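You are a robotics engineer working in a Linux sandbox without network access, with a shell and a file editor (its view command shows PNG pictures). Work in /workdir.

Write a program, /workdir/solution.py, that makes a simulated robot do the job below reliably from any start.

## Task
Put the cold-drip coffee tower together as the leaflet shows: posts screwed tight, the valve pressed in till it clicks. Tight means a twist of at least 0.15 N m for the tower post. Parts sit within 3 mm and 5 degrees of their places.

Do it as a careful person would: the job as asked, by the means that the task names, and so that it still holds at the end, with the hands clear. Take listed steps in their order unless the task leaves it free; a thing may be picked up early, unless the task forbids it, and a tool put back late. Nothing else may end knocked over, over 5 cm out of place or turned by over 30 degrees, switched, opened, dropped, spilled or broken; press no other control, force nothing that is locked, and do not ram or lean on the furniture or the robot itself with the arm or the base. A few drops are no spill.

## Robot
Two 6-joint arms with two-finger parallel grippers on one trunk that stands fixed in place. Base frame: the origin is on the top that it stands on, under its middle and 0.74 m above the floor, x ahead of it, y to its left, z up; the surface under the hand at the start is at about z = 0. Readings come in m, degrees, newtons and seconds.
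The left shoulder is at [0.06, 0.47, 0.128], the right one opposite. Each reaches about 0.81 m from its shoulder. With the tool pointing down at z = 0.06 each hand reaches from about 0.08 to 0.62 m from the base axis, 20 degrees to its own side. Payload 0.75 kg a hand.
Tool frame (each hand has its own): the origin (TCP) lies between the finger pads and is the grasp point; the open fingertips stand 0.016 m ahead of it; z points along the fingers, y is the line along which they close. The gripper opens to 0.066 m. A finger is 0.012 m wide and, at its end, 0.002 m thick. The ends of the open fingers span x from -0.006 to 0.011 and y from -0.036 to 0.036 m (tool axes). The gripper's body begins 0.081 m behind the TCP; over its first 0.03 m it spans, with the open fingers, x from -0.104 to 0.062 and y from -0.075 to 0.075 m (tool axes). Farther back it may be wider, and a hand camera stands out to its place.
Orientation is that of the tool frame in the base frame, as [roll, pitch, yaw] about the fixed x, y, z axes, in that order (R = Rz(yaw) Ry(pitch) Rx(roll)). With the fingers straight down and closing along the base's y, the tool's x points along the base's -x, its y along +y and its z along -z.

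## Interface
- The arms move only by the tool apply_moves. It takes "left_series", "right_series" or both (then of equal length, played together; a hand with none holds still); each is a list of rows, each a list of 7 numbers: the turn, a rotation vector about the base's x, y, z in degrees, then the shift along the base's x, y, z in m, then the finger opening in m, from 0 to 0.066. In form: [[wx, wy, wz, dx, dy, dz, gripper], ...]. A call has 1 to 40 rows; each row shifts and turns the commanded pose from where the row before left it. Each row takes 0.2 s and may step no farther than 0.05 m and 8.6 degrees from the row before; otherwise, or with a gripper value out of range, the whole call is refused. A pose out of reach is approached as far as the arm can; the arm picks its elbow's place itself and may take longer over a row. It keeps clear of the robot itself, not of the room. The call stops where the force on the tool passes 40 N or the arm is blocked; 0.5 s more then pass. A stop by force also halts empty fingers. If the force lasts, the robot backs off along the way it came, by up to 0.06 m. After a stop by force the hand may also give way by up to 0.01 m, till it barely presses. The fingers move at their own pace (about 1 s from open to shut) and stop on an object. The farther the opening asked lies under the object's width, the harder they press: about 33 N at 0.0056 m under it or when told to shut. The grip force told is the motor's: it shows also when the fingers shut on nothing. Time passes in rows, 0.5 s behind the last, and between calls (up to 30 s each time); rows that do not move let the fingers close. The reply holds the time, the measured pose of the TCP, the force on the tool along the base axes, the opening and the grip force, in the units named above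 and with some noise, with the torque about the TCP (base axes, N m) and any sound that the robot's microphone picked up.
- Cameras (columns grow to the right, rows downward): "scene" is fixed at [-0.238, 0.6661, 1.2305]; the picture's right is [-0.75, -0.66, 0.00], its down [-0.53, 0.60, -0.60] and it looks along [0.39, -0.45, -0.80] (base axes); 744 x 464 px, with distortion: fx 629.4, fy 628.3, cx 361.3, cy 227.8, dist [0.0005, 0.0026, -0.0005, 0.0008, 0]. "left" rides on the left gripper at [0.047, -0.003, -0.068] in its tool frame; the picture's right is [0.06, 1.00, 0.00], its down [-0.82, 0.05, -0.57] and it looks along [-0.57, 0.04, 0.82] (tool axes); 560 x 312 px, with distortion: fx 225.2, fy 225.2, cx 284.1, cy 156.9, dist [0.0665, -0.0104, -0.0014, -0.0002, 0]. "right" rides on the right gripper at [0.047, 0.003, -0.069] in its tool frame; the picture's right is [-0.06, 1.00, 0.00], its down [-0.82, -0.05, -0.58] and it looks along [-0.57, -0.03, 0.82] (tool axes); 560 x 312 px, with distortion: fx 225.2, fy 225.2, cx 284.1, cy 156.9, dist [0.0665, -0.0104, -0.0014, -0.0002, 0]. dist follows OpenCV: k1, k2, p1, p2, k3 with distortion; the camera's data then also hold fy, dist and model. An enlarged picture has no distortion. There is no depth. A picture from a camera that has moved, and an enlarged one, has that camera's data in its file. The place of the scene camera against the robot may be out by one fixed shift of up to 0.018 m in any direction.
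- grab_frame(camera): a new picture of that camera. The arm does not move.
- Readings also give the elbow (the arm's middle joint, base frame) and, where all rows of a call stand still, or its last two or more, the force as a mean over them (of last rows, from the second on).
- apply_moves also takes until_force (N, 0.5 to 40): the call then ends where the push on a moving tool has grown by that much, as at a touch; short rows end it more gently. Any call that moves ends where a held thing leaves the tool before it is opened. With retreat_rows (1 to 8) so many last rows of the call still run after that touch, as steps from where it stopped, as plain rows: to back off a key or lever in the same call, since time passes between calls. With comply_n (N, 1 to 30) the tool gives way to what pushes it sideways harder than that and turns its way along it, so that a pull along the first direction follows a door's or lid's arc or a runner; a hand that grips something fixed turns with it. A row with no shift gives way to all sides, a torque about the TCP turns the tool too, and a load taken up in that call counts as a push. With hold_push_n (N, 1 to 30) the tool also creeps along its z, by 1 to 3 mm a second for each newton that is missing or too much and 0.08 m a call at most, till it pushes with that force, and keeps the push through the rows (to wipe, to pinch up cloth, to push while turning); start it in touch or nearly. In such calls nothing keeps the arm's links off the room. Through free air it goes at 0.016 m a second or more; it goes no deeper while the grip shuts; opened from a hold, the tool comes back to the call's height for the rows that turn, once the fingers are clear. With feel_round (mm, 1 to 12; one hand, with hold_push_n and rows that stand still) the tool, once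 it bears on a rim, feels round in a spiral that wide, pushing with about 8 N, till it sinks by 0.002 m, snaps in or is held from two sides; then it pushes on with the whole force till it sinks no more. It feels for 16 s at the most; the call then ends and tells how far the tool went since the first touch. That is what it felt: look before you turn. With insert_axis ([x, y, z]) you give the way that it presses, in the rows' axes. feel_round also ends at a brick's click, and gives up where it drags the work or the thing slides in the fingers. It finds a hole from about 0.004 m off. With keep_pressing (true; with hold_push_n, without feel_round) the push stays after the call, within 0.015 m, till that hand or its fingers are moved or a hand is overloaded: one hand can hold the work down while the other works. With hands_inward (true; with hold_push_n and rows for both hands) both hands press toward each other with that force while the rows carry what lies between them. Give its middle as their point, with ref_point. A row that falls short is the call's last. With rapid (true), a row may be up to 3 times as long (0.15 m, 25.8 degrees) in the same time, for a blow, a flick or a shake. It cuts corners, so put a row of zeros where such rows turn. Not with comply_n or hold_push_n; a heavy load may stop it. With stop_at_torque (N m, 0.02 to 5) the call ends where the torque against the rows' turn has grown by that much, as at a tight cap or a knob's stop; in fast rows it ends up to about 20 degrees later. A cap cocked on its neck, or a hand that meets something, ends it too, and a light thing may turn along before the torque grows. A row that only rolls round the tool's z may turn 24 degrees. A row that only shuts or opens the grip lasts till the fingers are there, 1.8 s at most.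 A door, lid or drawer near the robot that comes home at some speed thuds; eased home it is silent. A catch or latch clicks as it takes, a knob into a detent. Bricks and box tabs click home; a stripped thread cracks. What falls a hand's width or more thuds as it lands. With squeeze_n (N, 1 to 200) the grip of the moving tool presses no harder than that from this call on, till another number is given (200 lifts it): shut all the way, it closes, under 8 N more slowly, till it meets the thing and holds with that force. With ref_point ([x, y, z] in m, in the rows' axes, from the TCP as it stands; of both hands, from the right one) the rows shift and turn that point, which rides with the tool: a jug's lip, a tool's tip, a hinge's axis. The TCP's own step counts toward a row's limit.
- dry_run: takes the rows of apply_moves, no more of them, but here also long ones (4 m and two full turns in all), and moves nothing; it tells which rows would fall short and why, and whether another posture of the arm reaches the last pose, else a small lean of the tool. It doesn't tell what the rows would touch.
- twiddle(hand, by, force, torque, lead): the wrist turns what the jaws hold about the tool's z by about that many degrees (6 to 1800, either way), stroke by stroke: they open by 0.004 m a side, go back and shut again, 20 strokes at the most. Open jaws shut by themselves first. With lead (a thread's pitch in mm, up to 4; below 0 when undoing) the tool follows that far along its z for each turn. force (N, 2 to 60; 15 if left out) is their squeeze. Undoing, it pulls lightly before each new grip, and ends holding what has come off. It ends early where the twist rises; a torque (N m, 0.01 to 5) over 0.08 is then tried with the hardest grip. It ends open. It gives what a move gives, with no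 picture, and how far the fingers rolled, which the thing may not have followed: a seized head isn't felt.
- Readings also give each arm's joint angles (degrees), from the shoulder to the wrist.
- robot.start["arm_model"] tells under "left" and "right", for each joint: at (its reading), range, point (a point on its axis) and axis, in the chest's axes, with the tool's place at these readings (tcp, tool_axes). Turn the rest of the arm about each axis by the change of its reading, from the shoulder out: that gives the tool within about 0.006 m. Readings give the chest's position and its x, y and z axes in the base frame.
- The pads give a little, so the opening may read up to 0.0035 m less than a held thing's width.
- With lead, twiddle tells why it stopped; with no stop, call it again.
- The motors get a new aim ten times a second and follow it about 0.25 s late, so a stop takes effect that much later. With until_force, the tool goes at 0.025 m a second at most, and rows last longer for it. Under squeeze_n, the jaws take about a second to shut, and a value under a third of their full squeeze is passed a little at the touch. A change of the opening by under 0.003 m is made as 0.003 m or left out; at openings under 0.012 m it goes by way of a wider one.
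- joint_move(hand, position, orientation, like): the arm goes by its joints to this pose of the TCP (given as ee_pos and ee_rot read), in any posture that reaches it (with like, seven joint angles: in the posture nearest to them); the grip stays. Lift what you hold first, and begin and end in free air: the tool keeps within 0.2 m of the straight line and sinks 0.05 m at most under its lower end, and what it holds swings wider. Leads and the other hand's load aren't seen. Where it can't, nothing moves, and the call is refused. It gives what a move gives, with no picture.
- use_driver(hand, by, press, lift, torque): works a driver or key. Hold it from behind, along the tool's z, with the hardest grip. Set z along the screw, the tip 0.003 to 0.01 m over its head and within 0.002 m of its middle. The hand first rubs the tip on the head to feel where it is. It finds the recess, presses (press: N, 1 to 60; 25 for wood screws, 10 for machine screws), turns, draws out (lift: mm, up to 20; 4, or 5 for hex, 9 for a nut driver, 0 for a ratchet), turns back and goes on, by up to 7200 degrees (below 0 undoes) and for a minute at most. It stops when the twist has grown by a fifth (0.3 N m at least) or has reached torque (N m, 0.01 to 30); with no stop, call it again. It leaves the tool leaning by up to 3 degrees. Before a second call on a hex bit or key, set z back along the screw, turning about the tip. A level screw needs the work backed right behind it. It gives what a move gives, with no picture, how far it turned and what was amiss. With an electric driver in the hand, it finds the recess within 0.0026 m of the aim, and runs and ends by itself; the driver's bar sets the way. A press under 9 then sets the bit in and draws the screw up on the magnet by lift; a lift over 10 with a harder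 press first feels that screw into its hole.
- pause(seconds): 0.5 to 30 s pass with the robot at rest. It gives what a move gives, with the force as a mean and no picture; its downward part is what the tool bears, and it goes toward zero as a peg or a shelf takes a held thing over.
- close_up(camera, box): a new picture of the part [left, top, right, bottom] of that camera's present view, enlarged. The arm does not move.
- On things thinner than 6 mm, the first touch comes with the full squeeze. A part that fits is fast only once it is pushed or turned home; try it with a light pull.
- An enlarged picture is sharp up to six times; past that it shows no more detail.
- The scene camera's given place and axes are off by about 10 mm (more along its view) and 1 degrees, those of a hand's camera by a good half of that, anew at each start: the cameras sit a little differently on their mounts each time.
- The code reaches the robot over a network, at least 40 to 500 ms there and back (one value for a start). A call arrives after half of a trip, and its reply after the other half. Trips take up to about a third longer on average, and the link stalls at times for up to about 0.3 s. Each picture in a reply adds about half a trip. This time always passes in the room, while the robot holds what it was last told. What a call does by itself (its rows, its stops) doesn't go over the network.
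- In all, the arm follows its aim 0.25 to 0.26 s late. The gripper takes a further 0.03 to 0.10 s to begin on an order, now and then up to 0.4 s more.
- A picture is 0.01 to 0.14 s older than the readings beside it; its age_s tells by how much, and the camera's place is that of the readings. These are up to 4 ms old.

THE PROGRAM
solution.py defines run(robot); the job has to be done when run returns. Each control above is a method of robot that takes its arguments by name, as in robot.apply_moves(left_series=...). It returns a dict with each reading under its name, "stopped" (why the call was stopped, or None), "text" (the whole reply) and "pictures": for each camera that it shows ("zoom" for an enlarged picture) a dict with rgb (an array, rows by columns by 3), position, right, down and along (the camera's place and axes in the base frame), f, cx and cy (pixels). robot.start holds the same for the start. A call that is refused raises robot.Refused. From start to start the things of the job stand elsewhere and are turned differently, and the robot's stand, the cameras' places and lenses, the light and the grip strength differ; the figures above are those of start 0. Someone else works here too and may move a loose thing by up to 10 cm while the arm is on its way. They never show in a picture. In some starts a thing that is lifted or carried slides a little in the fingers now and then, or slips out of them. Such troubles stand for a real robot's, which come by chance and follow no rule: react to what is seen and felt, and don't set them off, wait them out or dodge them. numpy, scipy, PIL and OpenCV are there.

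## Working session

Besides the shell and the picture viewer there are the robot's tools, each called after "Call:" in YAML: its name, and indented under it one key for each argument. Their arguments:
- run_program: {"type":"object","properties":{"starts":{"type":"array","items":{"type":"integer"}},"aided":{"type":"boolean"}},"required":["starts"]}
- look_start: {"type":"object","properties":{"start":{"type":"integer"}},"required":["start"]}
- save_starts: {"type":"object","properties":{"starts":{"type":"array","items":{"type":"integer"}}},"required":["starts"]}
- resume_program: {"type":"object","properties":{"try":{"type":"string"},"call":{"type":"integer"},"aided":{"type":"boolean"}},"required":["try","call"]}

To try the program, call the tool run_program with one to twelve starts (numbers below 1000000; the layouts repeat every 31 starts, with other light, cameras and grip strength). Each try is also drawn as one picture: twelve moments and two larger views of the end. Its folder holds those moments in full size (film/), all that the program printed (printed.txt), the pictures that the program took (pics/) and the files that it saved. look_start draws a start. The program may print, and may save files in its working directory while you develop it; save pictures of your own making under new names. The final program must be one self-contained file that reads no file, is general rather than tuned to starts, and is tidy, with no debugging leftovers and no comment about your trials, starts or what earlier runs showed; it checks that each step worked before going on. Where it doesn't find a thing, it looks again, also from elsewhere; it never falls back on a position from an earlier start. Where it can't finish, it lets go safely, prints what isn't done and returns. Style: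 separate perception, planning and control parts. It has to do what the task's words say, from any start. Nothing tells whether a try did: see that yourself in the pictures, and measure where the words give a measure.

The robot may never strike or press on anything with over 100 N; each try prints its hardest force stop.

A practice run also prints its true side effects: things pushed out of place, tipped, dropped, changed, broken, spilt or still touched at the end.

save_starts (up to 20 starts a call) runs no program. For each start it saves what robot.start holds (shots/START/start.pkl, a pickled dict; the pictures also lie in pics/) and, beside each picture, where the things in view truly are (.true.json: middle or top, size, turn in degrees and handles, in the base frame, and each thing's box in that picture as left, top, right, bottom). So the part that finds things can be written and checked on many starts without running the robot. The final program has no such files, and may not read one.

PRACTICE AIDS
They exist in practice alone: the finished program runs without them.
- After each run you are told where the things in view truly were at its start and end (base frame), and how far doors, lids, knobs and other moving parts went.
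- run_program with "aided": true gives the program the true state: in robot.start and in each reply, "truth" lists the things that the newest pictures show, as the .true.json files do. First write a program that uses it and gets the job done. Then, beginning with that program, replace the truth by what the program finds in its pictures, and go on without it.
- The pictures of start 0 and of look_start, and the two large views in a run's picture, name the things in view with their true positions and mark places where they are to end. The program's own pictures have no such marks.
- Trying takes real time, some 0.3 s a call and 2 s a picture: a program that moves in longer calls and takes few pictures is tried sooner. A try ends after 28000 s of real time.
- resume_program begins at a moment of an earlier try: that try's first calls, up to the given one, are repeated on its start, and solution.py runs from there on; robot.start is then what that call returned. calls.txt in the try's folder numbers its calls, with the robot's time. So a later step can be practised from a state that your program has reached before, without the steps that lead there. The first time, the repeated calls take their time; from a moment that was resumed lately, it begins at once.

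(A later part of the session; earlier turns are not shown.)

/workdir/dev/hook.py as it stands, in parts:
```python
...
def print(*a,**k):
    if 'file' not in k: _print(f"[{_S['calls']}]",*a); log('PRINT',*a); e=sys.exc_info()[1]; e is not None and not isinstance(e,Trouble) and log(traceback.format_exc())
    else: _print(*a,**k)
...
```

Call:
run_program:
  starts: [75,65,71,72,73,74,76,77,78,79]
  aided: true

```text
start 75: the program ran to its end; ended at 1903 s after 1197 calls; force stops 0; side effects: none; picture: runs/031_start75/film.png
truly, at the start (base frame, m): coffee tower base middle [0.443, 0.052, 0.073], turned -178.0 degrees; coffee carafe middle [0.464, 0.194, 0.036], turned -59.0 degrees; carafe funnel middle [0.35, -0.111, 0.01], turned -62.0 degrees; dark tower shelf middle [0.228, 0.292, 0.018], turned -81.0 degrees; pale tower shelf middle [0.433, 0.415, 0.014], turned 165.0 degrees; grounds cup middle [0.646, -0.302, 0.037], turned -170.0 degrees; filter stone middle [0.284, 0.009, 0.022], turned -155.0 degrees; sprinkler dish middle [0.59, -0.093, 0.01], turned 175.0 degrees; water flask middle [0.232, -0.397, 0.04], turned -36.0 degrees; flask lid middle [0.34, -0.439, 0.014], turned -50.0 degrees; tower post middle [0.151, -0.088, 0.05], turned -52.0 degrees; tower post middle [0.367, -0.236, 0.05], turned -85.0 degrees; tower post middle [0.271, -0.19, 0.05], turned -119.0 degrees; drip valve middle [0.648, -0.202, 0.02], turned 24.0 degrees; leaflet middle [0.654, 0.29, 0.133], turned -90.0 degrees
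truly, at the end (base frame, m): coffee tower base middle [0.433, 0.031, 0.073], turned -166.0 degrees; coffee carafe middle [0.43, 0.045, 0.06], turned 135.0 degrees; carafe funnel middle [0.43, 0.044, 0.099], turned -87.0 degrees; dark tower shelf middle [0.436, 0.019, 0.13], turned -167.0 degrees; pale tower shelf middle [0.435, 0.02, 0.228], turned -167.0 degrees; grounds cup middle [0.431, 0.043, 0.155], turned -133.0 degrees; filter stone middle [0.431, 0.043, 0.161], turned 91.0 degrees; sprinkler dish middle [0.431, 0.043, 0.195], turned -172.0 degrees; water flask middle [0.429, 0.044, 0.279], turned 96.0 degrees; flask lid middle [0.43, 0.043, 0.326], turned -72.0 degrees; tower post middle [0.5, 0.061, 0.186], turned 84.0 degrees; tower post middle [0.36, 0.027, 0.186], turned 154.0 degrees; tower post middle [0.444, -0.016, 0.186], turned -65.0 degrees; drip valve middle [0.429, 0.044, 0.23], turned 89.0 degrees
[655] post: the left arm can't go straight on
[1197] The tower is built.
[1197] real 1995s, in calls 1841s, calls 1197, cwd /workdir/runs/031_start75

start 65: the program ran to its end; ended at 208 s after 133 calls; force stops 0; side effects: none; picture: runs/031_start65/film.png
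truly, at the start (base frame, m): coffee tower base middle [0.433, -0.027, 0.073], turned 102.0 degrees; coffee carafe middle [0.453, 0.148, 0.036], turned -1.0 degrees; carafe funnel middle [0.14, 0.106, 0.01], turned -71.0 degrees; dark tower shelf middle [0.284, 0.335, 0.015], turned 96.0 degrees; pale tower shelf middle [0.454, 0.339, 0.018], turned -84.0 degrees; grounds cup middle [0.353, -0.353, 0.037], turned 128.0 degrees; filter stone middle [0.251, -0.07, 0.022], turned -107.0 degrees; sprinkler dish middle [0.476, -0.443, 0.01], turned 0.0 degrees; water flask middle [0.147, -0.304, 0.04], turned -57.0 degrees; flask lid middle [0.579, -0.144, 0.014], turned -157.0 degrees; tower post middle [0.117, -0.059, 0.05], turned -96.0 degrees; tower post middle [0.167, -0.137, 0.05], turned -99.0 degrees; tower post middle [0.248, -0.22, 0.05], turned -54.0 degrees; drip valve middle [0.341, -0.217, 0.02], turned -119.0 degrees; leaflet middle [0.641, 0.314, 0.133], turned -90.0 degrees
truly, at the end (base frame, m): coffee tower base middle [0.433, -0.027, 0.073], turned 102.0 degrees; coffee carafe middle [0.238, 0.117, 0.036], turned 46.0 degrees; carafe funnel middle [0.14, 0.106, 0.01], turned -71.0 degrees; dark tower shelf middle [0.284, 0.335, 0.015], turned 96.0 degrees; pale tower shelf middle [0.454, 0.339, 0.018], turned -84.0 degrees; grounds cup middle [0.353, -0.353, 0.037], turned 128.0 degrees; filter stone middle [0.251, -0.07, 0.022], turned -107.0 degrees; sprinkler dish middle [0.476, -0.443, 0.01], turned 0.0 degrees; water flask middle [0.147, -0.304, 0.04], turned -57.0 degrees; flask lid middle [0.579, -0.144, 0.014], turned -157.0 degrees; tower post middle [0.117, -0.059, 0.05], turned -96.0 degrees; tower post middle [0.167, -0.137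, 0.05], turned -99.0 degrees; tower post middle [0.248, -0.22, 0.05], turned -54.0 degrees; drip valve middle [0.341, -0.217, 0.02], turned -119.0 degrees; leaflet middle [0.641, 0.314, 0.133], turned -90.0 degrees
[75] carafe: the carafe is not where it was
[87] carafe: no hand can bring the carafe to its place
[93] carafe: no hand can bring the carafe to its place
[97] carafe: no hand can bring the carafe to its place
[101] carafe: no hand can bring the carafe to its place
[105] carafe: no hand can bring the carafe to its place
[109] carafe: no hand can bring the carafe to its place
[113] carafe: no hand can bring the carafe to its place
[117] carafe: no hand can bring the carafe to its place
[121] carafe: no hand can bring the carafe to its place
[125] carafe: no hand can bring the carafe to its place
[129] carafe: no hand can bring the carafe to its place
[133] carafe: no hand can bring the carafe to its place
[133] Stopped: the carafe could not be put in its place.
[133] Not done: carafe, funnel, dark shelf, post, post, post, cup, filter stone, sprinkler dish, pale shelf, valve, flask, lid.
[133] real 273s, in calls 161s, calls 133, cwd /workdir/runs/031_start65

start 71: the program ran to its end; ended at 1209 s after 730 calls; force stops 0; side effects: none; picture: runs/031_start71/film.png
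truly, at the start (base frame, m): coffee tower base middle [0.186, -0.007, 0.073], turned 152.0 degrees; coffee carafe middle [0.448, -0.072, 0.036], turned 153.0 degrees; carafe funnel middle [0.425, 0.135, 0.01], turned 123.0 degrees; dark tower shelf middle [0.137, 0.284, 0.011], turned 174.0 degrees; pale tower shelf middle [0.407, 0.374, 0.012], turned -103.0 degrees; grounds cup middle [0.489, -0.39, 0.037], turned 137.0 degrees; filter stone middle [0.23, -0.492, 0.022], turned 72.0 degrees; sprinkler dish middle [0.287, -0.356, 0.01], turned 108.0 degrees; water flask middle [0.481, -0.289, 0.04], turned 180.0 degrees; flask lid middle [0.261, -0.252, 0.014], turned -103.0 degrees; tower post middle [0.149, -0.164, 0.05], turned -83.0 degrees; tower post middle [0.118, -0.242, 0.05], turned -84.0 degrees; tower post middle [0.105, -0.299, 0.05], turned -118.0 degrees; drip valve middle [0.009, -0.195, 0.02], turned -171.0 degrees; leaflet middle [0.599, 0.241, 0.133], turned -88.0 degrees
truly, at the end (base frame, m): coffee tower base middle [0.185, -0.008, 0.073], turned 151.0 degrees; coffee carafe middle [0.192, 0.004, 0.06], turned -176.0 degrees; dark tower shelf middle [0.18, -0.017, 0.13], turned 151.0 degrees; pale tower shelf middle [0.18, -0.018, 0.228], turned 151.0 degrees; grounds cup middle [0.192, 0.004, 0.155], turned -13.0 degrees; filter stone middle [0.191, 0.005, 0.161], turned -91.0 degrees; sprinkler dish middle [0.191, 0.004, 0.195], turned 94.0 degrees; water flask middle [0.191, 0.003, 0.279], turned -115.0 degrees; flask lid middle [0.191, 0.003, 0.326], turned 135.0 degrees; tower post middle [0.162, -0.051, 0.186], turned 85.0 degrees; tower post middle [0.129, 0.038, 0.186], turned -33.0 degrees; drip valve middle [0.192, 0.004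, 0.23], turned 141.0 degrees; leaflet middle [0.599, 0.241, 0.133], turned -88.0 degrees
[730] The tower is built.
[730] real 1219s, in calls 1080s, calls 730, cwd /workdir/runs/031_start71

start 72: the program ran to its end; ended at 1465 s after 760 calls; force stops 0; side effects: none; picture: runs/031_start72/film.png
truly, at the start (base frame, m): coffee tower base middle [0.218, 0.029, 0.073], turned -82.0 degrees; coffee carafe middle [0.438, 0.162, 0.036], turned 8.0 degrees; carafe funnel middle [0.326, 0.208, 0.01], turned -45.0 degrees; dark tower shelf middle [0.175, 0.266, 0.006], turned 127.0 degrees; pale tower shelf middle [0.288, 0.486, 0.014], turned 54.0 degrees; grounds cup middle [0.365, -0.064, 0.037], turned 57.0 degrees; filter stone middle [0.459, -0.406, 0.022], turned -130.0 degrees; sprinkler dish middle [0.145, -0.2, 0.01], turned 26.0 degrees; water flask middle [0.55, 0.054, 0.04], turned -86.0 degrees; flask lid middle [0.291, -0.313, 0.014], turned 176.0 degrees; tower post middle [0.365, -0.192, 0.05], turned -61.0 degrees; tower post middle [0.336, -0.137, 0.05], turned -61.0 degrees; tower post middle [0.272, -0.23, 0.05], turned -76.0 degrees; drip valve middle [0.66, -0.241, 0.02], turned -122.0 degrees
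truly, at the end (base frame, m): coffee tower base middle [0.22, 0.029, 0.073], turned -82.0 degrees; coffee carafe middle [0.207, 0.026, 0.06], turned -19.0 degrees; carafe funnel middle [0.207, 0.026, 0.099], turned 115.0 degrees; dark tower shelf middle [0.232, 0.03, 0.13], turned -82.0 degrees; pale tower shelf middle [0.231, 0.031, 0.228], turned -82.0 degrees; grounds cup middle [0.207, 0.027, 0.155], turned -160.0 degrees; filter stone middle [0.208, 0.026, 0.161], turned 171.0 degrees; sprinkler dish middle [0.207, 0.027, 0.195], turned -176.0 degrees; water flask middle [0.206, 0.028, 0.279], turned -42.0 degrees; flask lid middle [0.206, 0.027, 0.326], turned -67.0 degrees; tower post middle [0.217, -0.044, 0.186], turned -152.0 degrees; tower post middle [0.268, 0.036, 0.186], turned 35.0 degrees; tower post middle [0.197, 0.098, 0.186], turned 13.0 degrees; drip valve middle [0.206, 0.027, 0.23], turned -136.0 degrees; leaflet middle [0.654, 0.34, 0.133], turned -90.0 degrees
[760] The tower is built.
[760] real 1461s, in calls 1320s, calls 760, cwd /workdir/runs/031_start72

start 73: the program ran to its end; ended at 1226 s after 796 calls; force stops 0; side effects: none; picture: runs/031_start73/film.png
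truly, at the start (base frame, m): coffee tower base middle [0.154, 0.021, 0.073], turned -82.0 degrees; coffee carafe middle [0.313, 0.228, 0.036], turned 163.0 degrees; carafe funnel middle [0.307, 0.081, 0.01], turned -157.0 degrees; dark tower shelf middle [0.033, 0.228, 0.006], turned -19.0 degrees; pale tower shelf middle [0.338, 0.449, 0.017], turned -119.0 degrees; grounds cup middle [0.123, -0.186, 0.037], turned -121.0 degrees; filter stone middle [0.415, 0.046, 0.022], turned -108.0 degrees; sprinkler dish middle [0.281, -0.25, 0.01], turned -76.0 degrees; water flask middle [0.343, -0.119, 0.042], turned -144.0 degrees; flask lid middle [0.439, -0.344, 0.014], turned 152.0 degrees; tower post middle [0.226, -0.142, 0.05], turned -119.0 degrees; tower post middle [0.277, -0.178, 0.05], turned -92.0 degrees; tower post middle [0.215, -0.204, 0.05], turned -86.0 degrees; drip valve middle [0.487, -0.199, 0.02], turned -82.0 degrees; leaflet middle [0.592, 0.331, 0.133], turned -90.0 degrees
truly, at the end (base frame, m): coffee tower base middle [0.156, 0.021, 0.073], turned -83.0 degrees; coffee carafe middle [0.142, 0.018, 0.06], turned 158.0 degrees; carafe funnel middle [0.142, 0.019, 0.099], turned -132.0 degrees; dark tower shelf middle [0.167, 0.022, 0.13], turned -83.0 degrees; pale tower shelf middle [0.167, 0.023, 0.228], turned -84.0 degrees; grounds cup middle [0.142, 0.019, 0.155], turned 72.0 degrees; filter stone middle [0.141, 0.02, 0.161], turned -90.0 degrees; sprinkler dish middle [0.142, 0.019, 0.195], turned 109.0 degrees; water flask middle [0.142, 0.02, 0.279], turned 72.0 degrees; flask lid middle [0.142, 0.019, 0.326], turned 142.0 degrees; tower post middle [0.204, 0.027, 0.186], turned 4.0 degrees; tower post middle [0.134, 0.091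, 0.186], turned 14.0 degrees; tower post middle [0.151, -0.052, 0.186], turned -179.0 degrees; drip valve middle [0.142, 0.02, 0.23], turned -152.0 degrees; leaflet middle [0.592, 0.331, 0.133], turned -90.0 degrees
[44] carafe: the carafe is not where it was
[796] The tower is built.
[796] real 1275s, in calls 1108s, calls 796, cwd /workdir/runs/031_start73

start 74: the program ran to its end; ended at 1887 s after 1221 calls; force stops 0; side effects: none; picture: runs/031_start74/film.png
truly, at the start (base frame, m): coffee tower base middle [0.418, 0.031, 0.073], turned 162.0 degrees; coffee carafe middle [0.23, 0.07, 0.036], turned -2.0 degrees; carafe funnel middle [0.228, -0.06, 0.01], turned -86.0 degrees; dark tower shelf middle [0.21, 0.323, 0.015], turned 150.0 degrees; pale tower shelf middle [0.475, 0.336, 0.017], turned 79.0 degrees; grounds cup middle [0.33, -0.486, 0.037], turned -17.0 degrees; filter stone middle [0.144, -0.355, 0.022], turned -152.0 degrees; sprinkler dish middle [0.361, -0.351, 0.01], turned 99.0 degrees; water flask middle [0.329, -0.131, 0.04], turned 53.0 degrees; flask lid middle [0.574, -0.408, 0.014], turned 69.0 degrees; tower post middle [0.187, -0.185, 0.05], turned -75.0 degrees; tower post middle [0.284, -0.231, 0.05], turned -121.0 degrees; tower post middle [0.162, -0.242, 0.05], turned -102.0 degrees; drip valve middle [0.516, -0.233, 0.02], turned 34.0 degrees
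truly, at the end (base frame, m): coffee tower base middle [0.419, 0.038, 0.073], turned 162.0 degrees; coffee carafe middle [0.424, 0.052, 0.06], turned -152.0 degrees; carafe funnel middle [0.424, 0.052, 0.099], turned -43.0 degrees; dark tower shelf middle [0.416, 0.028, 0.13], turned 162.0 degrees; pale tower shelf middle [0.416, 0.028, 0.228], turned 162.0 degrees; grounds cup middle [0.424, 0.052, 0.155], turned 26.0 degrees; filter stone middle [0.424, 0.051, 0.161], turned 45.0 degrees; sprinkler dish middle [0.424, 0.051, 0.195], turned -102.0 degrees; water flask middle [0.424, 0.051, 0.279], turned 93.0 degrees; flask lid middle [0.423, 0.051, 0.326], turned 54.0 degrees; tower post middle [0.492, 0.028, 0.186], turned -68.0 degrees; tower post middle [0.404, -0.008, 0.186], turned 34.0 degrees; tower post middle [0.355, 0.074, 0.186], turned -157.0 degrees; drip valve middle [0.424, 0.052, 0.23], turned 93.0 degrees; leaflet middle [0.654, 0.29, 0.133], turned -90.0 degrees
[374] post: the post doesn't get tight
[882] filter stone: the filter stone is not where it was
[1221] The tower is built.
[1221] real 2042s, in calls 1858s, calls 1221, cwd /workdir/runs/031_start74

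start 76: the program ran to its end; ended at 1311 s after 795 calls; force stops 0; side effects: none; picture: runs/031_start76/film.png
truly, at the start (base frame, m): coffee tower base middle [0.237, -0.08, 0.073], turned -88.0 degrees; coffee carafe middle [0.366, 0.122, 0.036], turned -28.0 degrees; carafe funnel middle [0.383, -0.121, 0.01], turned 171.0 degrees; dark tower shelf middle [0.163, 0.237, 0.013], turned 82.0 degrees; pale tower shelf middle [0.363, 0.321, 0.018], turned -85.0 degrees; grounds cup middle [0.306, -0.309, 0.037], turned 179.0 degrees; filter stone middle [0.219, -0.338, 0.022], turned 166.0 degrees; sprinkler dish middle [0.515, -0.432, 0.01], turned 110.0 degrees; water flask middle [0.498, -0.212, 0.04], turned -59.0 degrees; flask lid middle [0.287, -0.429, 0.014], turned -59.0 degrees; tower post middle [0.108, -0.15, 0.05], turned -105.0 degrees; tower post middle [0.195, -0.244, 0.05], turned -106.0 degrees; tower post middle [0.206, -0.406, 0.05], turned -55.0 degrees; drip valve middle [0.606, -0.209, 0.02], turned 130.0 degrees; leaflet middle [0.591, 0.178, 0.133], turned -86.0 degrees
truly, at the end (base frame, m): coffee tower base middle [0.237, -0.08, 0.073], turned -88.0 degrees; coffee carafe middle [0.223, -0.081, 0.06], turned -37.0 degrees; carafe funnel middle [0.224, -0.08, 0.099], turned 90.0 degrees; dark tower shelf middle [0.25, -0.08, 0.13], turned -89.0 degrees; pale tower shelf middle [0.25, -0.08, 0.228], turned -88.0 degrees; grounds cup middle [0.224, -0.081, 0.155], turned 165.0 degrees; filter stone middle [0.223, -0.082, 0.161], turned -68.0 degrees; sprinkler dish middle [0.224, -0.08, 0.195], turned -26.0 degrees; water flask middle [0.224, -0.081, 0.279], turned 74.0 degrees; flask lid middle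 [0.224, -0.08, 0.326], turned 91.0 degrees; tower post middle [0.222, -0.008, 0.186], turned 163.0 degrees; tower post middle [0.286, -0.078, 0.186], turned 163.0 degrees; tower post middle [0.226, -0.152, 0.186], turned -106.0 degrees; drip valve middle [0.224, -0.08, 0.23], turned 166.0 degrees
[679] valve: the valve is not where it was
[795] The tower is built.
[795] real 1339s, in calls 1198s, calls 795, cwd /workdir/runs/031_start76

start 77: the program ran to its end; ended at 1311 s after 834 calls; force stops 0; side effects: none; picture: runs/031_start77/film.png
truly, at the start (base frame, m): coffee tower base middle [0.303, -0.048, 0.073], turned 79.0 degrees; coffee carafe middle [0.104, 0.114, 0.036], turned -178.0 degrees; carafe funnel middle [0.253, 0.17, 0.01], turned -180.0 degrees; dark tower shelf middle [0.255, 0.377, 0.019], turned -125.0 degrees; pale tower shelf middle [0.42, 0.34, 0.018], turned -90.0 degrees; grounds cup middle [0.301, -0.464, 0.037], turned 93.0 degrees; filter stone middle [0.431, -0.428, 0.022], turned 128.0 degrees; sprinkler dish middle [0.134, -0.11, 0.01], turned 155.0 degrees; water flask middle [0.32, -0.317, 0.04], turned 69.0 degrees; flask lid middle [0.509, -0.107, 0.014], turned 47.0 degrees; tower post middle [0.356, -0.222, 0.05], turned -51.0 degrees; tower post middle [0.213, -0.186, 0.05], turned -56.0 degrees; tower post middle [0.199, -0.258, 0.05], turned -64.0 degrees; drip valve middle [0.46, 0.001, 0.02], turned 116.0 degrees; leaflet middle [0.633, 0.302, 0.133], turned -84.0 degrees
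truly, at the end (base frame, m): coffee tower base middle [0.3, -0.048, 0.073], turned 79.0 degrees; coffee carafe middle [0.314, -0.05, 0.06], turned -73.0 degrees; carafe funnel middle [0.313, -0.051, 0.099], turned 72.0 degrees; dark tower shelf middle [0.289, -0.046, 0.13], turned 80.0 degrees; pale tower shelf middle [0.289, -0.046, 0.228], turned 79.0 degrees; grounds cup middle [0.315, -0.051, 0.155], turned -81.0 degrees; filter stone middle [0.315, -0.051, 0.161], turned 103.0 degrees; sprinkler dish middle [0.314, -0.051, 0.195], turned -170.0 degrees; water flask middle [0.313, -0.05, 0.279], turned -30.0 degrees; flask lid middle [0.314, -0.051, 0.326], turned 34.0 degrees; tower post middle [0.253, -0.039, 0.186], turned 112.0 degrees; tower post middle [0.301, -0.121, 0.186], turned 16.0 degrees; tower post middle [0.327, 0.021, 0.186], turned -163.0 degrees; drip valve middle [0.313, -0.051, 0.23], turned 165.0 degrees; leaflet middle [0.633, 0.302, 0.133], turned -84.0 degrees
[552] filter stone: the filter stone is not where it was
[834] The tower is built.
[834] real 1353s, in calls 1206s, calls 834, cwd /workdir/runs/031_start77

start 78: the program ran to its end; ended at 1239 s after 798 calls; force stops 0; side effects: none; picture: runs/031_start78/film.png
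truly, at the start (base frame, m): coffee tower base middle [0.311, -0.05, 0.073], turned -87.0 degrees; coffee carafe middle [0.158, 0.12, 0.036], turned -49.0 degrees; carafe funnel middle [0.13, -0.02, 0.01], turned -128.0 degrees; dark tower shelf middle [0.177, 0.31, 0.015], turned -170.0 degrees; pale tower shelf middle [0.37, 0.29, 0.018], turned -90.0 degrees; grounds cup middle [0.311, -0.256, 0.037], turned -10.0 degrees; filter stone middle [0.45, -0.532, 0.022], turned -10.0 degrees; sprinkler dish middle [0.073, -0.277, 0.01], turned -106.0 degrees; water flask middle [0.456, -0.167, 0.042], turned -64.0 degrees; flask lid middle [0.301, -0.388, 0.014], turned 117.0 degrees; tower post middle [0.108, -0.121, 0.05], turned -66.0 degrees; tower post middle [0.155, -0.237, 0.05], turned -120.0 degrees; tower post middle [0.198, -0.297, 0.05], turned -86.0 degrees; drip valve middle [0.535, -0.325, 0.02], turned 19.0 degrees; leaflet middle [0.55, 0.199, 0.133], turned -87.0 degrees
truly, at the end (base frame, m): coffee tower base middle [0.313, -0.051, 0.073], turned -88.0 degrees; coffee carafe middle [0.3, -0.051, 0.06], turned -115.0 degrees; carafe funnel middle [0.3, -0.052, 0.099], turned 178.0 degrees; dark tower shelf middle [0.325, -0.051, 0.13], turned -88.0 degrees; pale tower shelf middle [0.325, -0.052, 0.228], turned -88.0 degrees; grounds cup middle [0.3, -0.052, 0.155], turned -176.0 degrees; filter stone middle [0.301, -0.053, 0.161], turned -10.0 degrees; sprinkler dish middle [0.3, -0.052, 0.195], turned -39.0 degrees; water flask middle [0.3, -0.053, 0.279], turned -50.0 degrees; flask lid middle [0.3, -0.052, 0.326], turned 76.0 degrees; tower post middle [0.297, 0.02, 0.186], turned -55.0 degrees; tower post middle [0.303, -0.124, 0.186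], turned 159.0 degrees; tower post middle [0.362, -0.05, 0.186], turned -58.0 degrees; drip valve middle [0.3, -0.053, 0.23], turned 77.0 degrees; leaflet middle [0.55, 0.199, 0.133], turned -87.0 degrees
[623] valve: the valve is not where it was
[798] The tower is built.
[798] real 1279s, in calls 1089s, calls 798, cwd /workdir/runs/031_start78

start 79: the program ran to its end; ended at 1705 s after 1089 calls; force stops 0; side effects: none; picture: runs/031_start79/film.png
truly, at the start (base frame, m): coffee tower base middle [0.412, 0.058, 0.073], turned 179.0 degrees; coffee carafe middle [0.178, 0.024, 0.036], turned 39.0 degrees; carafe funnel middle [0.201, 0.163, 0.01], turned 31.0 degrees; dark tower shelf middle [0.236, 0.334, 0.014], turned -57.0 degrees; pale tower shelf middle [0.455, 0.404, 0.013], turned 70.0 degrees; grounds cup middle [0.262, -0.447, 0.037], turned -29.0 degrees; filter stone middle [0.177, -0.181, 0.022], turned 156.0 degrees; sprinkler dish middle [0.481, -0.428, 0.01], turned -37.0 degrees; water flask middle [0.374, -0.181, 0.04], turned 24.0 degrees; flask lid middle [0.648, -0.254, 0.014], turned 155.0 degrees; tower post middle [0.244, -0.084, 0.05], turned -73.0 degrees; tower post middle [0.266, -0.139, 0.05], turned -91.0 degrees; tower post middle [0.182, -0.321, 0.05], turned -83.0 degrees; drip valve middle [0.362, -0.469, 0.02], turned 3.0 degrees
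truly, at the end (base frame, m): coffee tower base middle [0.412, 0.06, 0.073], turned 180.0 degrees; coffee carafe middle [0.412, 0.073, 0.06], turned -90.0 degrees; carafe funnel middle [0.413, 0.073, 0.099], turned -12.0 degrees; dark tower shelf middle [0.412, 0.049, 0.13], turned 179.0 degrees; pale tower shelf middle [0.413, 0.049, 0.228], turned 180.0 degrees; grounds cup middle [0.413, 0.074, 0.155], turned 154.0 degrees; filter stone middle [0.412, 0.075, 0.161], turned -162.0 degrees; sprinkler dish middle [0.412, 0.074, 0.195], turned 160.0 degrees; water flask middle [0.412, 0.075, 0.279], turned -35.0 degrees; flask lid middle [0.411, 0.074, 0.326], turned 123.0 degrees; tower post middle [0.484, 0.074, 0.186], turned -140.0 degrees; tower post middle [0.412, 0.012, 0.186], turned -50.0 degrees; tower post middle [0.34, 0.074, 0.186], turned -148.0 degrees; drip valve middle [0.413, 0.074, 0.23], turned -103.0 degrees; leaflet middle [0.654, 0.306, 0.133], turned -89.0 degrees
[40] carafe: the carafe is not where it was
[840] sprinkler dish: stopped in row 6 (right hand): the held thing left the tool; the commanded pose is now the measured one
[1089] The tower is built.
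[1089] real 1779s, in calls 1620s, calls 1089, cwd /workdir/runs/031_start79
```

```bash
cd /workdir && awk -F'[][ ]' '$2>=33 && $2<=94' runs/031_start65/log.txt | grep -vE "glide|^\[[0-9]+ [0-9]+s [0-9]+\]       [a-zA-Z ]+ \[" | cut -c1-190 | tail -50; ls runs/031_start65 | grep state | tr '\n' ' '; cat dev/t10.py
```

```text
[33 92s 140] find; lost: []
[33 92s 140] left offsets [-0.2 -0.1  0.   1.5 -0.  -0.3] foot [-0.  -0.8 -0.4  0.3  1.  -0.9] cam [-6.1  2.   1.6 -1.1 -7.7  3.2]
[33 92s 140] right offsets [ 0.6 -0.2 -0.3 -1.3 -0.6 -0.3] foot [-0.2  0.5 -0.4 -1.4  7.   1.3] cam [ -1.6   3.2   2.7 -15.   -2.4   0.6]
[33 92s 140] STATE step 0 carafe
[33 92s 142]   errand 6.7 left 0 RELAY [0.2 0. ]
[34 97s 145]   take left carafe 64 (0, 0) lean 0 yaw 90
[35 98s 146]       grip 66.0 -> 65.9 0.1
[37 103s 149]    shot left f495 0.2s carafe:Y 0.93/0.93/4 | err[ 1.7  1.3 -0. ] tilt 0.1/0
[37 103s 149]    fingers True 0.91 6
[40 106s 152]    shot left f469 0.3s carafe:Y 0.90/0.94/4 | err[ 1.7  1.5 -0. ] tilt 0.1/0
[42 108s 154]    shot left f373 0.1s carafe:Y 0.86/0.94/5 | err[ 1.6  1.5 -0. ] tilt 0.1/0
[44 112s 156]       grip 0 -> 52.1 31.5
[44 112s 156]   taken, opening 0.0521
[46 113s 158]    shot left f334 0.2s carafe:Y 0.83/0.90/1 | err[ 1.   1.6 -1.2] tilt 0.2/1
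[46 113s 158]   in hand [0.4 0.5 0.3] [ 0.3  0.5 -0. ]
[46 113s 158]   PUT DOWN [250.  40.]
[61 138s 182]   lowered to -0.2
[62 139s 183]       grip 60.0 -> 60.1 0.0
[63 141s 184] STATE recover
[69 151s 193]    shot scene f1149 1.3s base:Y 0.86/1.00/0, dark s:Y 0.81/0.99/1, pale s:Y 0.90/0.98/0, post:Y 0.94/1.00/5, post:Y 0.95/1.00/1, post:Y 0.91/1.00/1, filter:Y 0.91/1.00/2, valve
[69 151s 193]    verify True  err[2.5 1.6 0. ] tilt 0.0/0
[69 151s 193]   errand 2.2 right -20 direct
[69 151s 193]   take right carafe 64 (0, 0) lean -20 yaw 255
[70 154s 195]       grip 66.0 -> 65.9 0.0
[72 159s 198]    shot right f508 0.1s carafe:Y 0.95/1.00/1 | err[ 3.2  0.3 -0. ] tilt 0.0/0
[72 159s 198]    fingers True 0.84 32
[73 162s 200] MOVED coffee carafe [248.  40.  38.] -> [238. 117.  36.] tilt 0 yaw 46.0
[75 163s 201]    shot right f479 0.3s carafe:N 0.13/1.00 | err[ 14.2 -77.7   0. ] tilt 0.0/0
[75 163s 202] LOSE carafe
[75 163s 202] PRINT carafe: the carafe is not where it was
[75 163s 202] STATE recover
[81 172s 211]    shot scene f1149 0.9s base:Y 0.86/1.00/1, dark s:Y 0.81/0.99/0, pale s:Y 0.90/0.99/0, post:Y 0.91/1.00/9, post:Y 0.90/1.00/1, post:Y 0.92/1.00/1, filter:Y 0.92/1.00/1, valve
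[81 172s 211]    verify True  err[2.4 1.6 0. ] tilt 0.0/0
[81 172s 211] SEARCH ['carafe']
[82 172s 212] find; lost: []
[87 184s 219] reconsider err[ 1.8  0.8 -0. ] tilt 0.1/0
[87 184s 219] DISOWN carafe
[87 184s 219] LOSE carafe
[87 184s 223] RECONSIDERED carafe err[  2.2   2.  -37.3] tilt 175.7/0
[87 184s 223] search done; missing []
[87 184s 223]   errand inf left -100 direct
[87 184s 224]   errand inf left -100 direct
[87 184s 224] PRINT carafe: no hand can bring the carafe to its place
[87 184s 224] STATE recover
[93 193s 232]    shot scene f1149 0.9s base:Y 0.86/1.00/1, dark s:Y 0.81/1.00/0, pale s:Y 0.90/0.99/0, post:Y 0.97/1.00/12, post:Y 0.91/1.00/0, post:Y 0.92/1.00/1, filter:Y 0.93/1.00/1, valv
[93 193s 232]    verify True  err[2.4 1.6 0. ] tilt 0.0/0
[93 193s 232]   errand inf left -100 direct
[93 193s 232]   errand inf left -100 direct
[93 193s 232] PRINT carafe: no hand can bring the carafe to its place
[93 193s 232] STATE recover
state_101.pkl state_105.pkl state_109.pkl state_113.pkl state_117.pkl state_121.pkl state_125.pkl state_129.pkl state_33.pkl state_63.pkl state_75.pkl state_87.pkl state_93.pkl state_97.pkl exec(open('/workdir/dev/env.py').read())
run,call=sys.argv[1],int(sys.argv[2])
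b=state_at(run,call); w=b.world; step=STEPS[len(b.done)]; seat=b.seat_of(step)
for t in [t for t in b.scout.loose_parts() if t.shape is step.shape]:
    T=w.pose(t); print(t.shape.name,w.centre(t)*1000,'tilt',tilt_of(T)/DEG,'axis',T[:3,Z])
    G=grasps_of(t.shape)
    for h in HANDS:
        room=b.room_of(h,t); c=taking_costs(room,t.shape,levelled(t.shape,T)); s=seating_costs(room,t.shape,seat.pose(w),seat)
        best={}
        for g,x,y in zip(G,c,s):
            k=(g.pinch.height,g.lean); best[k]=(min(best.get(k,(np.inf,))[0],x),y)
        print(h,{k:(round(float(v[0]),1),round(float(v[1]),1)) for k,v in best.items() if np.isfinite(v).any()})
```

```bash
cd /workdir && cat src/35_search.py && sed -n 185,262p src/30_vision.py && cat dev/t11.py; python3 - <<'E'
import pickle
P=pickle.load(open('/workdir/runs/031_start65/pics.pkl','rb'))
print([(n,P[n]['name'],[(o['shape'],o['verdict'],round(o['support'],2)) for o in P[n]['obs'] if o['shape']=='carafe']) for n in P if 81<=n<=97])
E
```

```text
@dataclass
class Find:
    """A place (base frame) at which a picture seems to show a shape."""
    shape: Shape
    pose: np.ndarray
    score: float
    support: float = 0.0


def on_table(shape, attitude):
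    """The pose with this attitude at which the shape just touches the table, its centre over the origin."""
    x, y, _ = attitude[:3, :3] @ shape.centre
    return shift(-x, -y, -carry(attitude, shape.skin)[:, Z].min()) @ attitude


@functools.cache
def resting_tilts(shape):
    """The tilts at which a shape can rest on the table, upright first."""
    if not shape.round:
        return [0.0]
    profile = shape.solids[0].profile
    section = np.vstack([profile, profile * [-1, 1]])
    middle = np.array([0, np.average(shape.skin[:, Z])])
    hull = ConvexHull(section)
    tilts = {0.0}
    for (start, end), (outward, upward, _) in zip(section[hull.simplices], hull.equations):
        if outward > -1e-6 and (middle - start) @ (end - start) > 0 and (middle - end) @ (start - end) > 0:
            tilts.add(round(abs(np.arctan2(outward, -upward)), 3))
    return sorted(tilts)


def attitudes(shape, tilts):
    """Poses on the table at these tilts, turned every way that looks different."""
    yaws = np.arange(0, 360, 20 if shape.round else 12) * DEG
    return [on_table(shape, turn(Z, yaw) @ turn(Y, tilt))
            for tilt in tilts for yaw in (yaws[:1] if shape.round and np.sin(tilt) < 0.01 else yaws)]


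def in_work_area(points):
    return np.all((points[..., :2] > WORK_AREA[0]) & (points[..., :2] < WORK_AREA[1]), axis=-1)


def coloured_solid(shape):
    return next(solid for solid in shape.solids if shape.colour in solid.materials)


def patches(view, camera, shape, count):
    """The middles of the patches of a shape's main colour, as points over the table."""
    level = 2 if view.size[0] > 800 else 1
    evidence = np.maximum(view.maps(level)[1:-1, 1:-1, shape.colour], 0).astype(np.float32) / 70
    size = view.focal * coloured_solid(shape).radius / (1.3 * camera[Z, 3]) / 2 ** level
    smooth = cv2.GaussianBlur(evidence, (0, 0), max(0.3 * size, 1), borderType=cv2.BORDER_CONSTANT)
    rows, columns = np.nonzero((smooth == ndimage.maximum_filter(smooth, int(0.7 * size) + 3)) & (smooth > 0.12))
    rays = view.rays((np.column_stack([columns, rows]) + 0.5) * 2 ** level - 0.5) @ camera[:3, :3].T
    points = camera[:3, 3] + rays * (min(shape.centre[Z], 0.04) - camera[Z, 3]) / np.minimum(rays[:, Z:], -1e-3)
    order = np.argsort(-smooth[rows, columns])
    return points[order][in_work_area(points[order])][:count]


def search(view, camera, shape, tilts, points):
    """The likeliest poses of a shape that rests near the points at one of the tilts; `camera` is the view's pose."""
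    to_camera = inverse(camera)
    ways, solid = attitudes(shape, tilts), coloured_solid(shape)
    reach = max(0.5 * solid.radius, 0.02)
    steps = np.linspace(-reach, reach, 11)
    grid = shift(*np.array(np.meshgrid(steps, steps)).reshape(2, -1))
    finds = []
    for point in points:
        rough = []
        for way in ways:
            pose = shift(*(point - carry(way, solid.centre[None])[0])[:2]) @ way
            template = Template(view, shape, to_camera @ pose, [])
            scores = template.score(to_camera @ grid @ pose, coarser=1)
            rough.append(Find(shape, grid[scores.argmax()] @ pose, scores.max()))
        rough.sort(key=lambda find: -find.score)
        finds += [polished(view, camera, find) for find in rough[:3] if find.score > max(0.15, 0.7 * rough[0].score)]
    return finds


def polished(view, camera, find):
    """A rough find, moved to where it fits best."""
    shape, pose = find.shape, inverse(camera) @ find.pose
    lean = 7 * DEG if shape in (DARK_SHELF, PALE_SHELF) or tilt_of(find.pose) > 0.1 else 1 * DEG
    step = max(0.08 * min(shape.radius, 0.1), 3 * MM)
    axes = np.kron(np.eye(2), camera[:3, :3].T)
    spread = axes @ np.diag([step, step, 3 * MM + 0.6 * lean * shape.radius, lean, lean, 6 * DEG]) ** 2 @ axes.T
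    for width in (1, 0.3):
        pose = best_pose(Template(view, shape, pose, []).score, pose, spread * width ** 2, draws=300)
    match = fit_edges(view, shape, pose, spread, pose, [], 2 ** view.level_for(shape, pose))
    return Find(shape, camera @ (match.pose if match else pose), find.score, match.support if match else 0.0)


def merit(view, camera, find):
    """How sure a find is, judged on the part of it that nothing else accounts for."""
    pose = inverse(camera) @ find.pose
    template = Template(view, find.shape, pose, [])
    share = template.open_share(pose)
    score = template.score(pose[None])[0] / max(share, 0.6)
    return 0.6 * score + 0.4 * min(find.support / max(share, 0.6), 1) - 0.1 * (tilt_of(find.pose) > 0.3)


def surest(finds, shapes, enough):
    """The best find, once the listed shapes are shared out over the places where something was found."""
    centres = np.array([carry(find.pose, find.shape.centre[None])[0] for find in finds])
    sites = np.argmax(length(centres[:, None, :2] - centres[:, :2]) < 0.025, axis=1)
    margins = np.array([[(find.score - enough) * (find.shape is shape) for find in finds] for shape in shapes])
    table = np.stack([np.max(margins * (sites == site), axis=1).clip(0) for site in range(len(finds))], axis=1)
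    row, site = max(zip(*linear_sum_assignment(table, maximize=True)), key=lambda pair: table[pair])
    return finds[np.argmax(margins[row] * (sites == site))] if table[row, site] > 0 else None


def identify(view, camera, shapes):
    """Finds as many of the listed shapes as the picture shows: large before small, upright before toppled."""
    missing, found = list(shapes), []
    for smallest, enough, toppled in ((0.08, 0.8, False), (0.08, 0.68, True), (0, 0.84, False), (0, 0.72, True)):
        finds = [find for shape in dict.fromkeys(missing) if shape.radius > smallest
                 for find in search(view, camera, shape, resting_tilts(shape)[:None if toppled else 1],
                                    patches(view, camera, shape, 4 + 2 * missing.count(shape)))]
        while finds:
            for find in finds:
                find.score = merit(view, camera, find)
            best = surest(finds, missing, enough)
            if best is None:
                break
            found.append(best)
            missing.remove(best.shape)
            view.claim(best.shape, inverse(camera) @ best.pose)
            finds = [find for find in finds if find.shape in missing and find is not best and find.score > 0.4]
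    return found


def likeliest_pose(views, shape, pose, floors):
    """How a shape lies near a pose, on one of the floors, by the vote of some views with their cameras' poses."""
    rivals = [Find(shape, pose, 0.0)]
    for (view, camera), floor in itertools.product(views, floors):
        finds = search(view, shift(z=-floor) @ camera, shape, resting_tilts(shape), carry(pose, shape.centre[None]))
        rivals += [Find(shape, shift(z=floor) @ find.pose, find.score) for find in finds]
    votes = [sum(merit(view, camera, polished(view, camera, find)) for view, camera in views) for find in rivals]
    return rivals[np.argmax(votes)].pose
            result |= reach < 1 - 0.7 * MM / length(points)
    return result


def visible_edges(view, shape, pose, blockers, gap):
    """Edge points about `gap` pixels apart that the camera can see, and the share that they make up."""
    depth = max(carry(pose, shape.centre[None])[0, Z], 0.05)
    edges = shape.edges(inverse(pose)[:3, 3], max(gap * depth / view.focal, shape.radius / 25))
    total = max(len(edges), 1)
    edges = edges.only(view.shows(carry(pose, edges.points)))
    edges = edges.only(~hidden(carry(pose, edges.points + 0.5 * MM * edges.normals), blockers))
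    return edges, len(edges) / total


def edge_normals(view, edges, pose):
    """The edge points' pixels, and the outward normals of the edges there."""
    pixels = view.project(carry(pose, edges.points))
    along = view.project(carry(pose, edges.points + 1e-5 * edges.tangents)) - pixels
    outward = view.project(carry(pose, edges.points + 1e-5 * edges.normals)) - pixels
    normals = unit(along[:, ::-1] * [1, -1])
    return pixels, normals * np.where(np.sum(normals * outward, axis=1) < 0, -1, 1)[:, None]


class Template:
    """What a shape should look like in a view: weighted samples of materials and edges."""
    GRID = 30

    def __init__(self, view, shape, pose, blockers):
        self.view, self.level = view, view.level_for(shape, pose)
        edges, self.share = visible_edges(view, shape, pose, blockers, 4 * 2 ** self.level)
        _, normals = edge_normals(view, edges, pose)
        weights = np.where(edges.outline, 1.0, 0.5)
        weights *= self.share / max(weights.sum(), 1)
        points, materials, amounts = self._regions(shape, pose, blockers)
        self.points = np.vstack([points, edges.points, edges.points])
        self.channels = np.concatenate([materials, np.repeat([EDGE_CHANNEL, EDGE_CHANNEL + 1], len(edges))])
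        self.weights = np.concatenate([amounts, weights * (normals[:, 0] ** 2 - normals[:, 1] ** 2),
                                       weights * 2 * normals[:, 0] * normals[:, 1]]).astype(np.float32)

    def _regions(self, shape, pose, blockers):
        """Samples inside the outline count for the shape; the same materials just outside, against it."""
        skin = carry(pose, shape.coloured)
        outline = self.view.project(skin[skin[:, Z] > 0.02]).clip(-self.view.size, 2 * self.view.size)
        if len(outline) < 3:
            return np.zeros((0, 3)), np.zeros(0, int), np.zeros(0)
        step = max(np.sqrt(np.prod(np.ptp(outline, axis=0))) / self.GRID, 1.0)
        axes = [np.arange(low - 4 * step, high + 4 * step, step) for low, high in zip(outline.min(0), outline.max(0))]
        grid = np.stack(np.meshgrid(*axes), axis=-1)
        rays = self.view.rays(grid.reshape(-1, 2))
        reach, materials = shape.hit(inverse(pose)[:3, 3], rays @ pose[:3, :3])
        inside = np.isfinite(reach)
        if not inside.any():
            return np.zeros((0, 3)), np.zeros(0, int), np.zeros(0)
        apart, nearest = ndimage.distance_transform_edt(~inside.reshape(grid.shape[:2]), return_indices=True)
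        nearest = np.ravel_multi_index(nearest, grid.shape[:2]).ravel()
        points, materials = rays * reach[nearest, None], materials[nearest]
        counts = np.bincount(materials[inside], minlength=len(MATERIALS))
        weights = np.where(materials == PLAIN, 0, np.maximum(counts[materials], 1) ** -0.35)
        around = (apart.ravel() > 0) & (apart.ravel() < 3.1)
        weights *= inside / max(weights[inside].sum(), 1e-9) - 0.6 * around / max(weights[around].sum(), 1e-9)
        keep = np.flatnonzero((weights != 0) & self.view.shows(points))
        keep = keep[~hidden(points[keep], blockers)]
        if len(keep) > 300:
            few = np.random.default_rng(0).choice(keep, 300, replace=False)
            weights[few] *= len(keep) / 300
            keep = few
        return carry(inverse(pose), points[keep]), materials[keep], weights[keep]

    def score(self, poses, coarser=0):
        """How well the picture bears the shape out at each pose; over 1 for a clear, whole view."""
        pixels = self.view.project(carry(np.float32(poses), np.float32(self.points)))
        return self.view.evidence(pixels, self.channels, self.level + coarser) @ self.weights

    def open_share(self, pose):
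        """The share of the shape that is in the picture and not claimed by others."""
        inner = (self.weights > 0) & (self.channels < EDGE_CHANNEL)
        pixels = self.view.project(carry(pose, self.points[inner]))
        return self.view.evidence(pixels, UNCLAIMED_CHANNEL, self.level) @ self.weights[inner]
exec(open('/workdir/dev/env.py').read())
import json
seen={}
for r in sorted(glob.glob('/workdir/runs/02[3-8]_start*')):
    k=int(r.split('start')[-1])%31
    if k in seen or not os.path.exists(r+'/pics.pkl'): continue
    P=pickle.load(open(r+'/pics.pkl','rb')); tr={}
    for n in sorted(P)[:12]:
        for t in P[n]['truth'] or []:
            if 'centre' in t: tr.setdefault(t['name'],t)
    if 'coffee tower base' in tr: seen[k]=tr
for k,tr in sorted(seen.items()):
    B=truth_pose(tr['coffee tower base']); d=lambda p:min(length((p-SHOULDERS[h])[:2]) for h in HANDS)
    far=sorted(((d(np.array(t['centre'])),n) for n,t in tr.items() if n in NAMES and 'base' not in n),reverse=True)[:2]
    print(k,np.round(tr['coffee tower base']['centre'][:2],3).tolist(),tr['coffee tower base']['yaw'],'%.3f'%d(B[:3,3]),[(round(a,2),n) for a,n in far])
print()
for n in NAMES: print(n,[tr[n]['tilt'] if n in tr else None for k,tr in sorted(seen.items())])
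[(81, 'scene', []), (82, 'scene', [('carafe', True, 0.9)]), (83, 'scene', [('carafe', True, 1.0)]), (85, 'left', [('carafe', True, 0.83)]), (87, 'left', [('carafe', True, 1.0)]), (93, 'scene', [('carafe', True, 0.99)]), (97, 'scene', [('carafe', True, 0.99)])]
```

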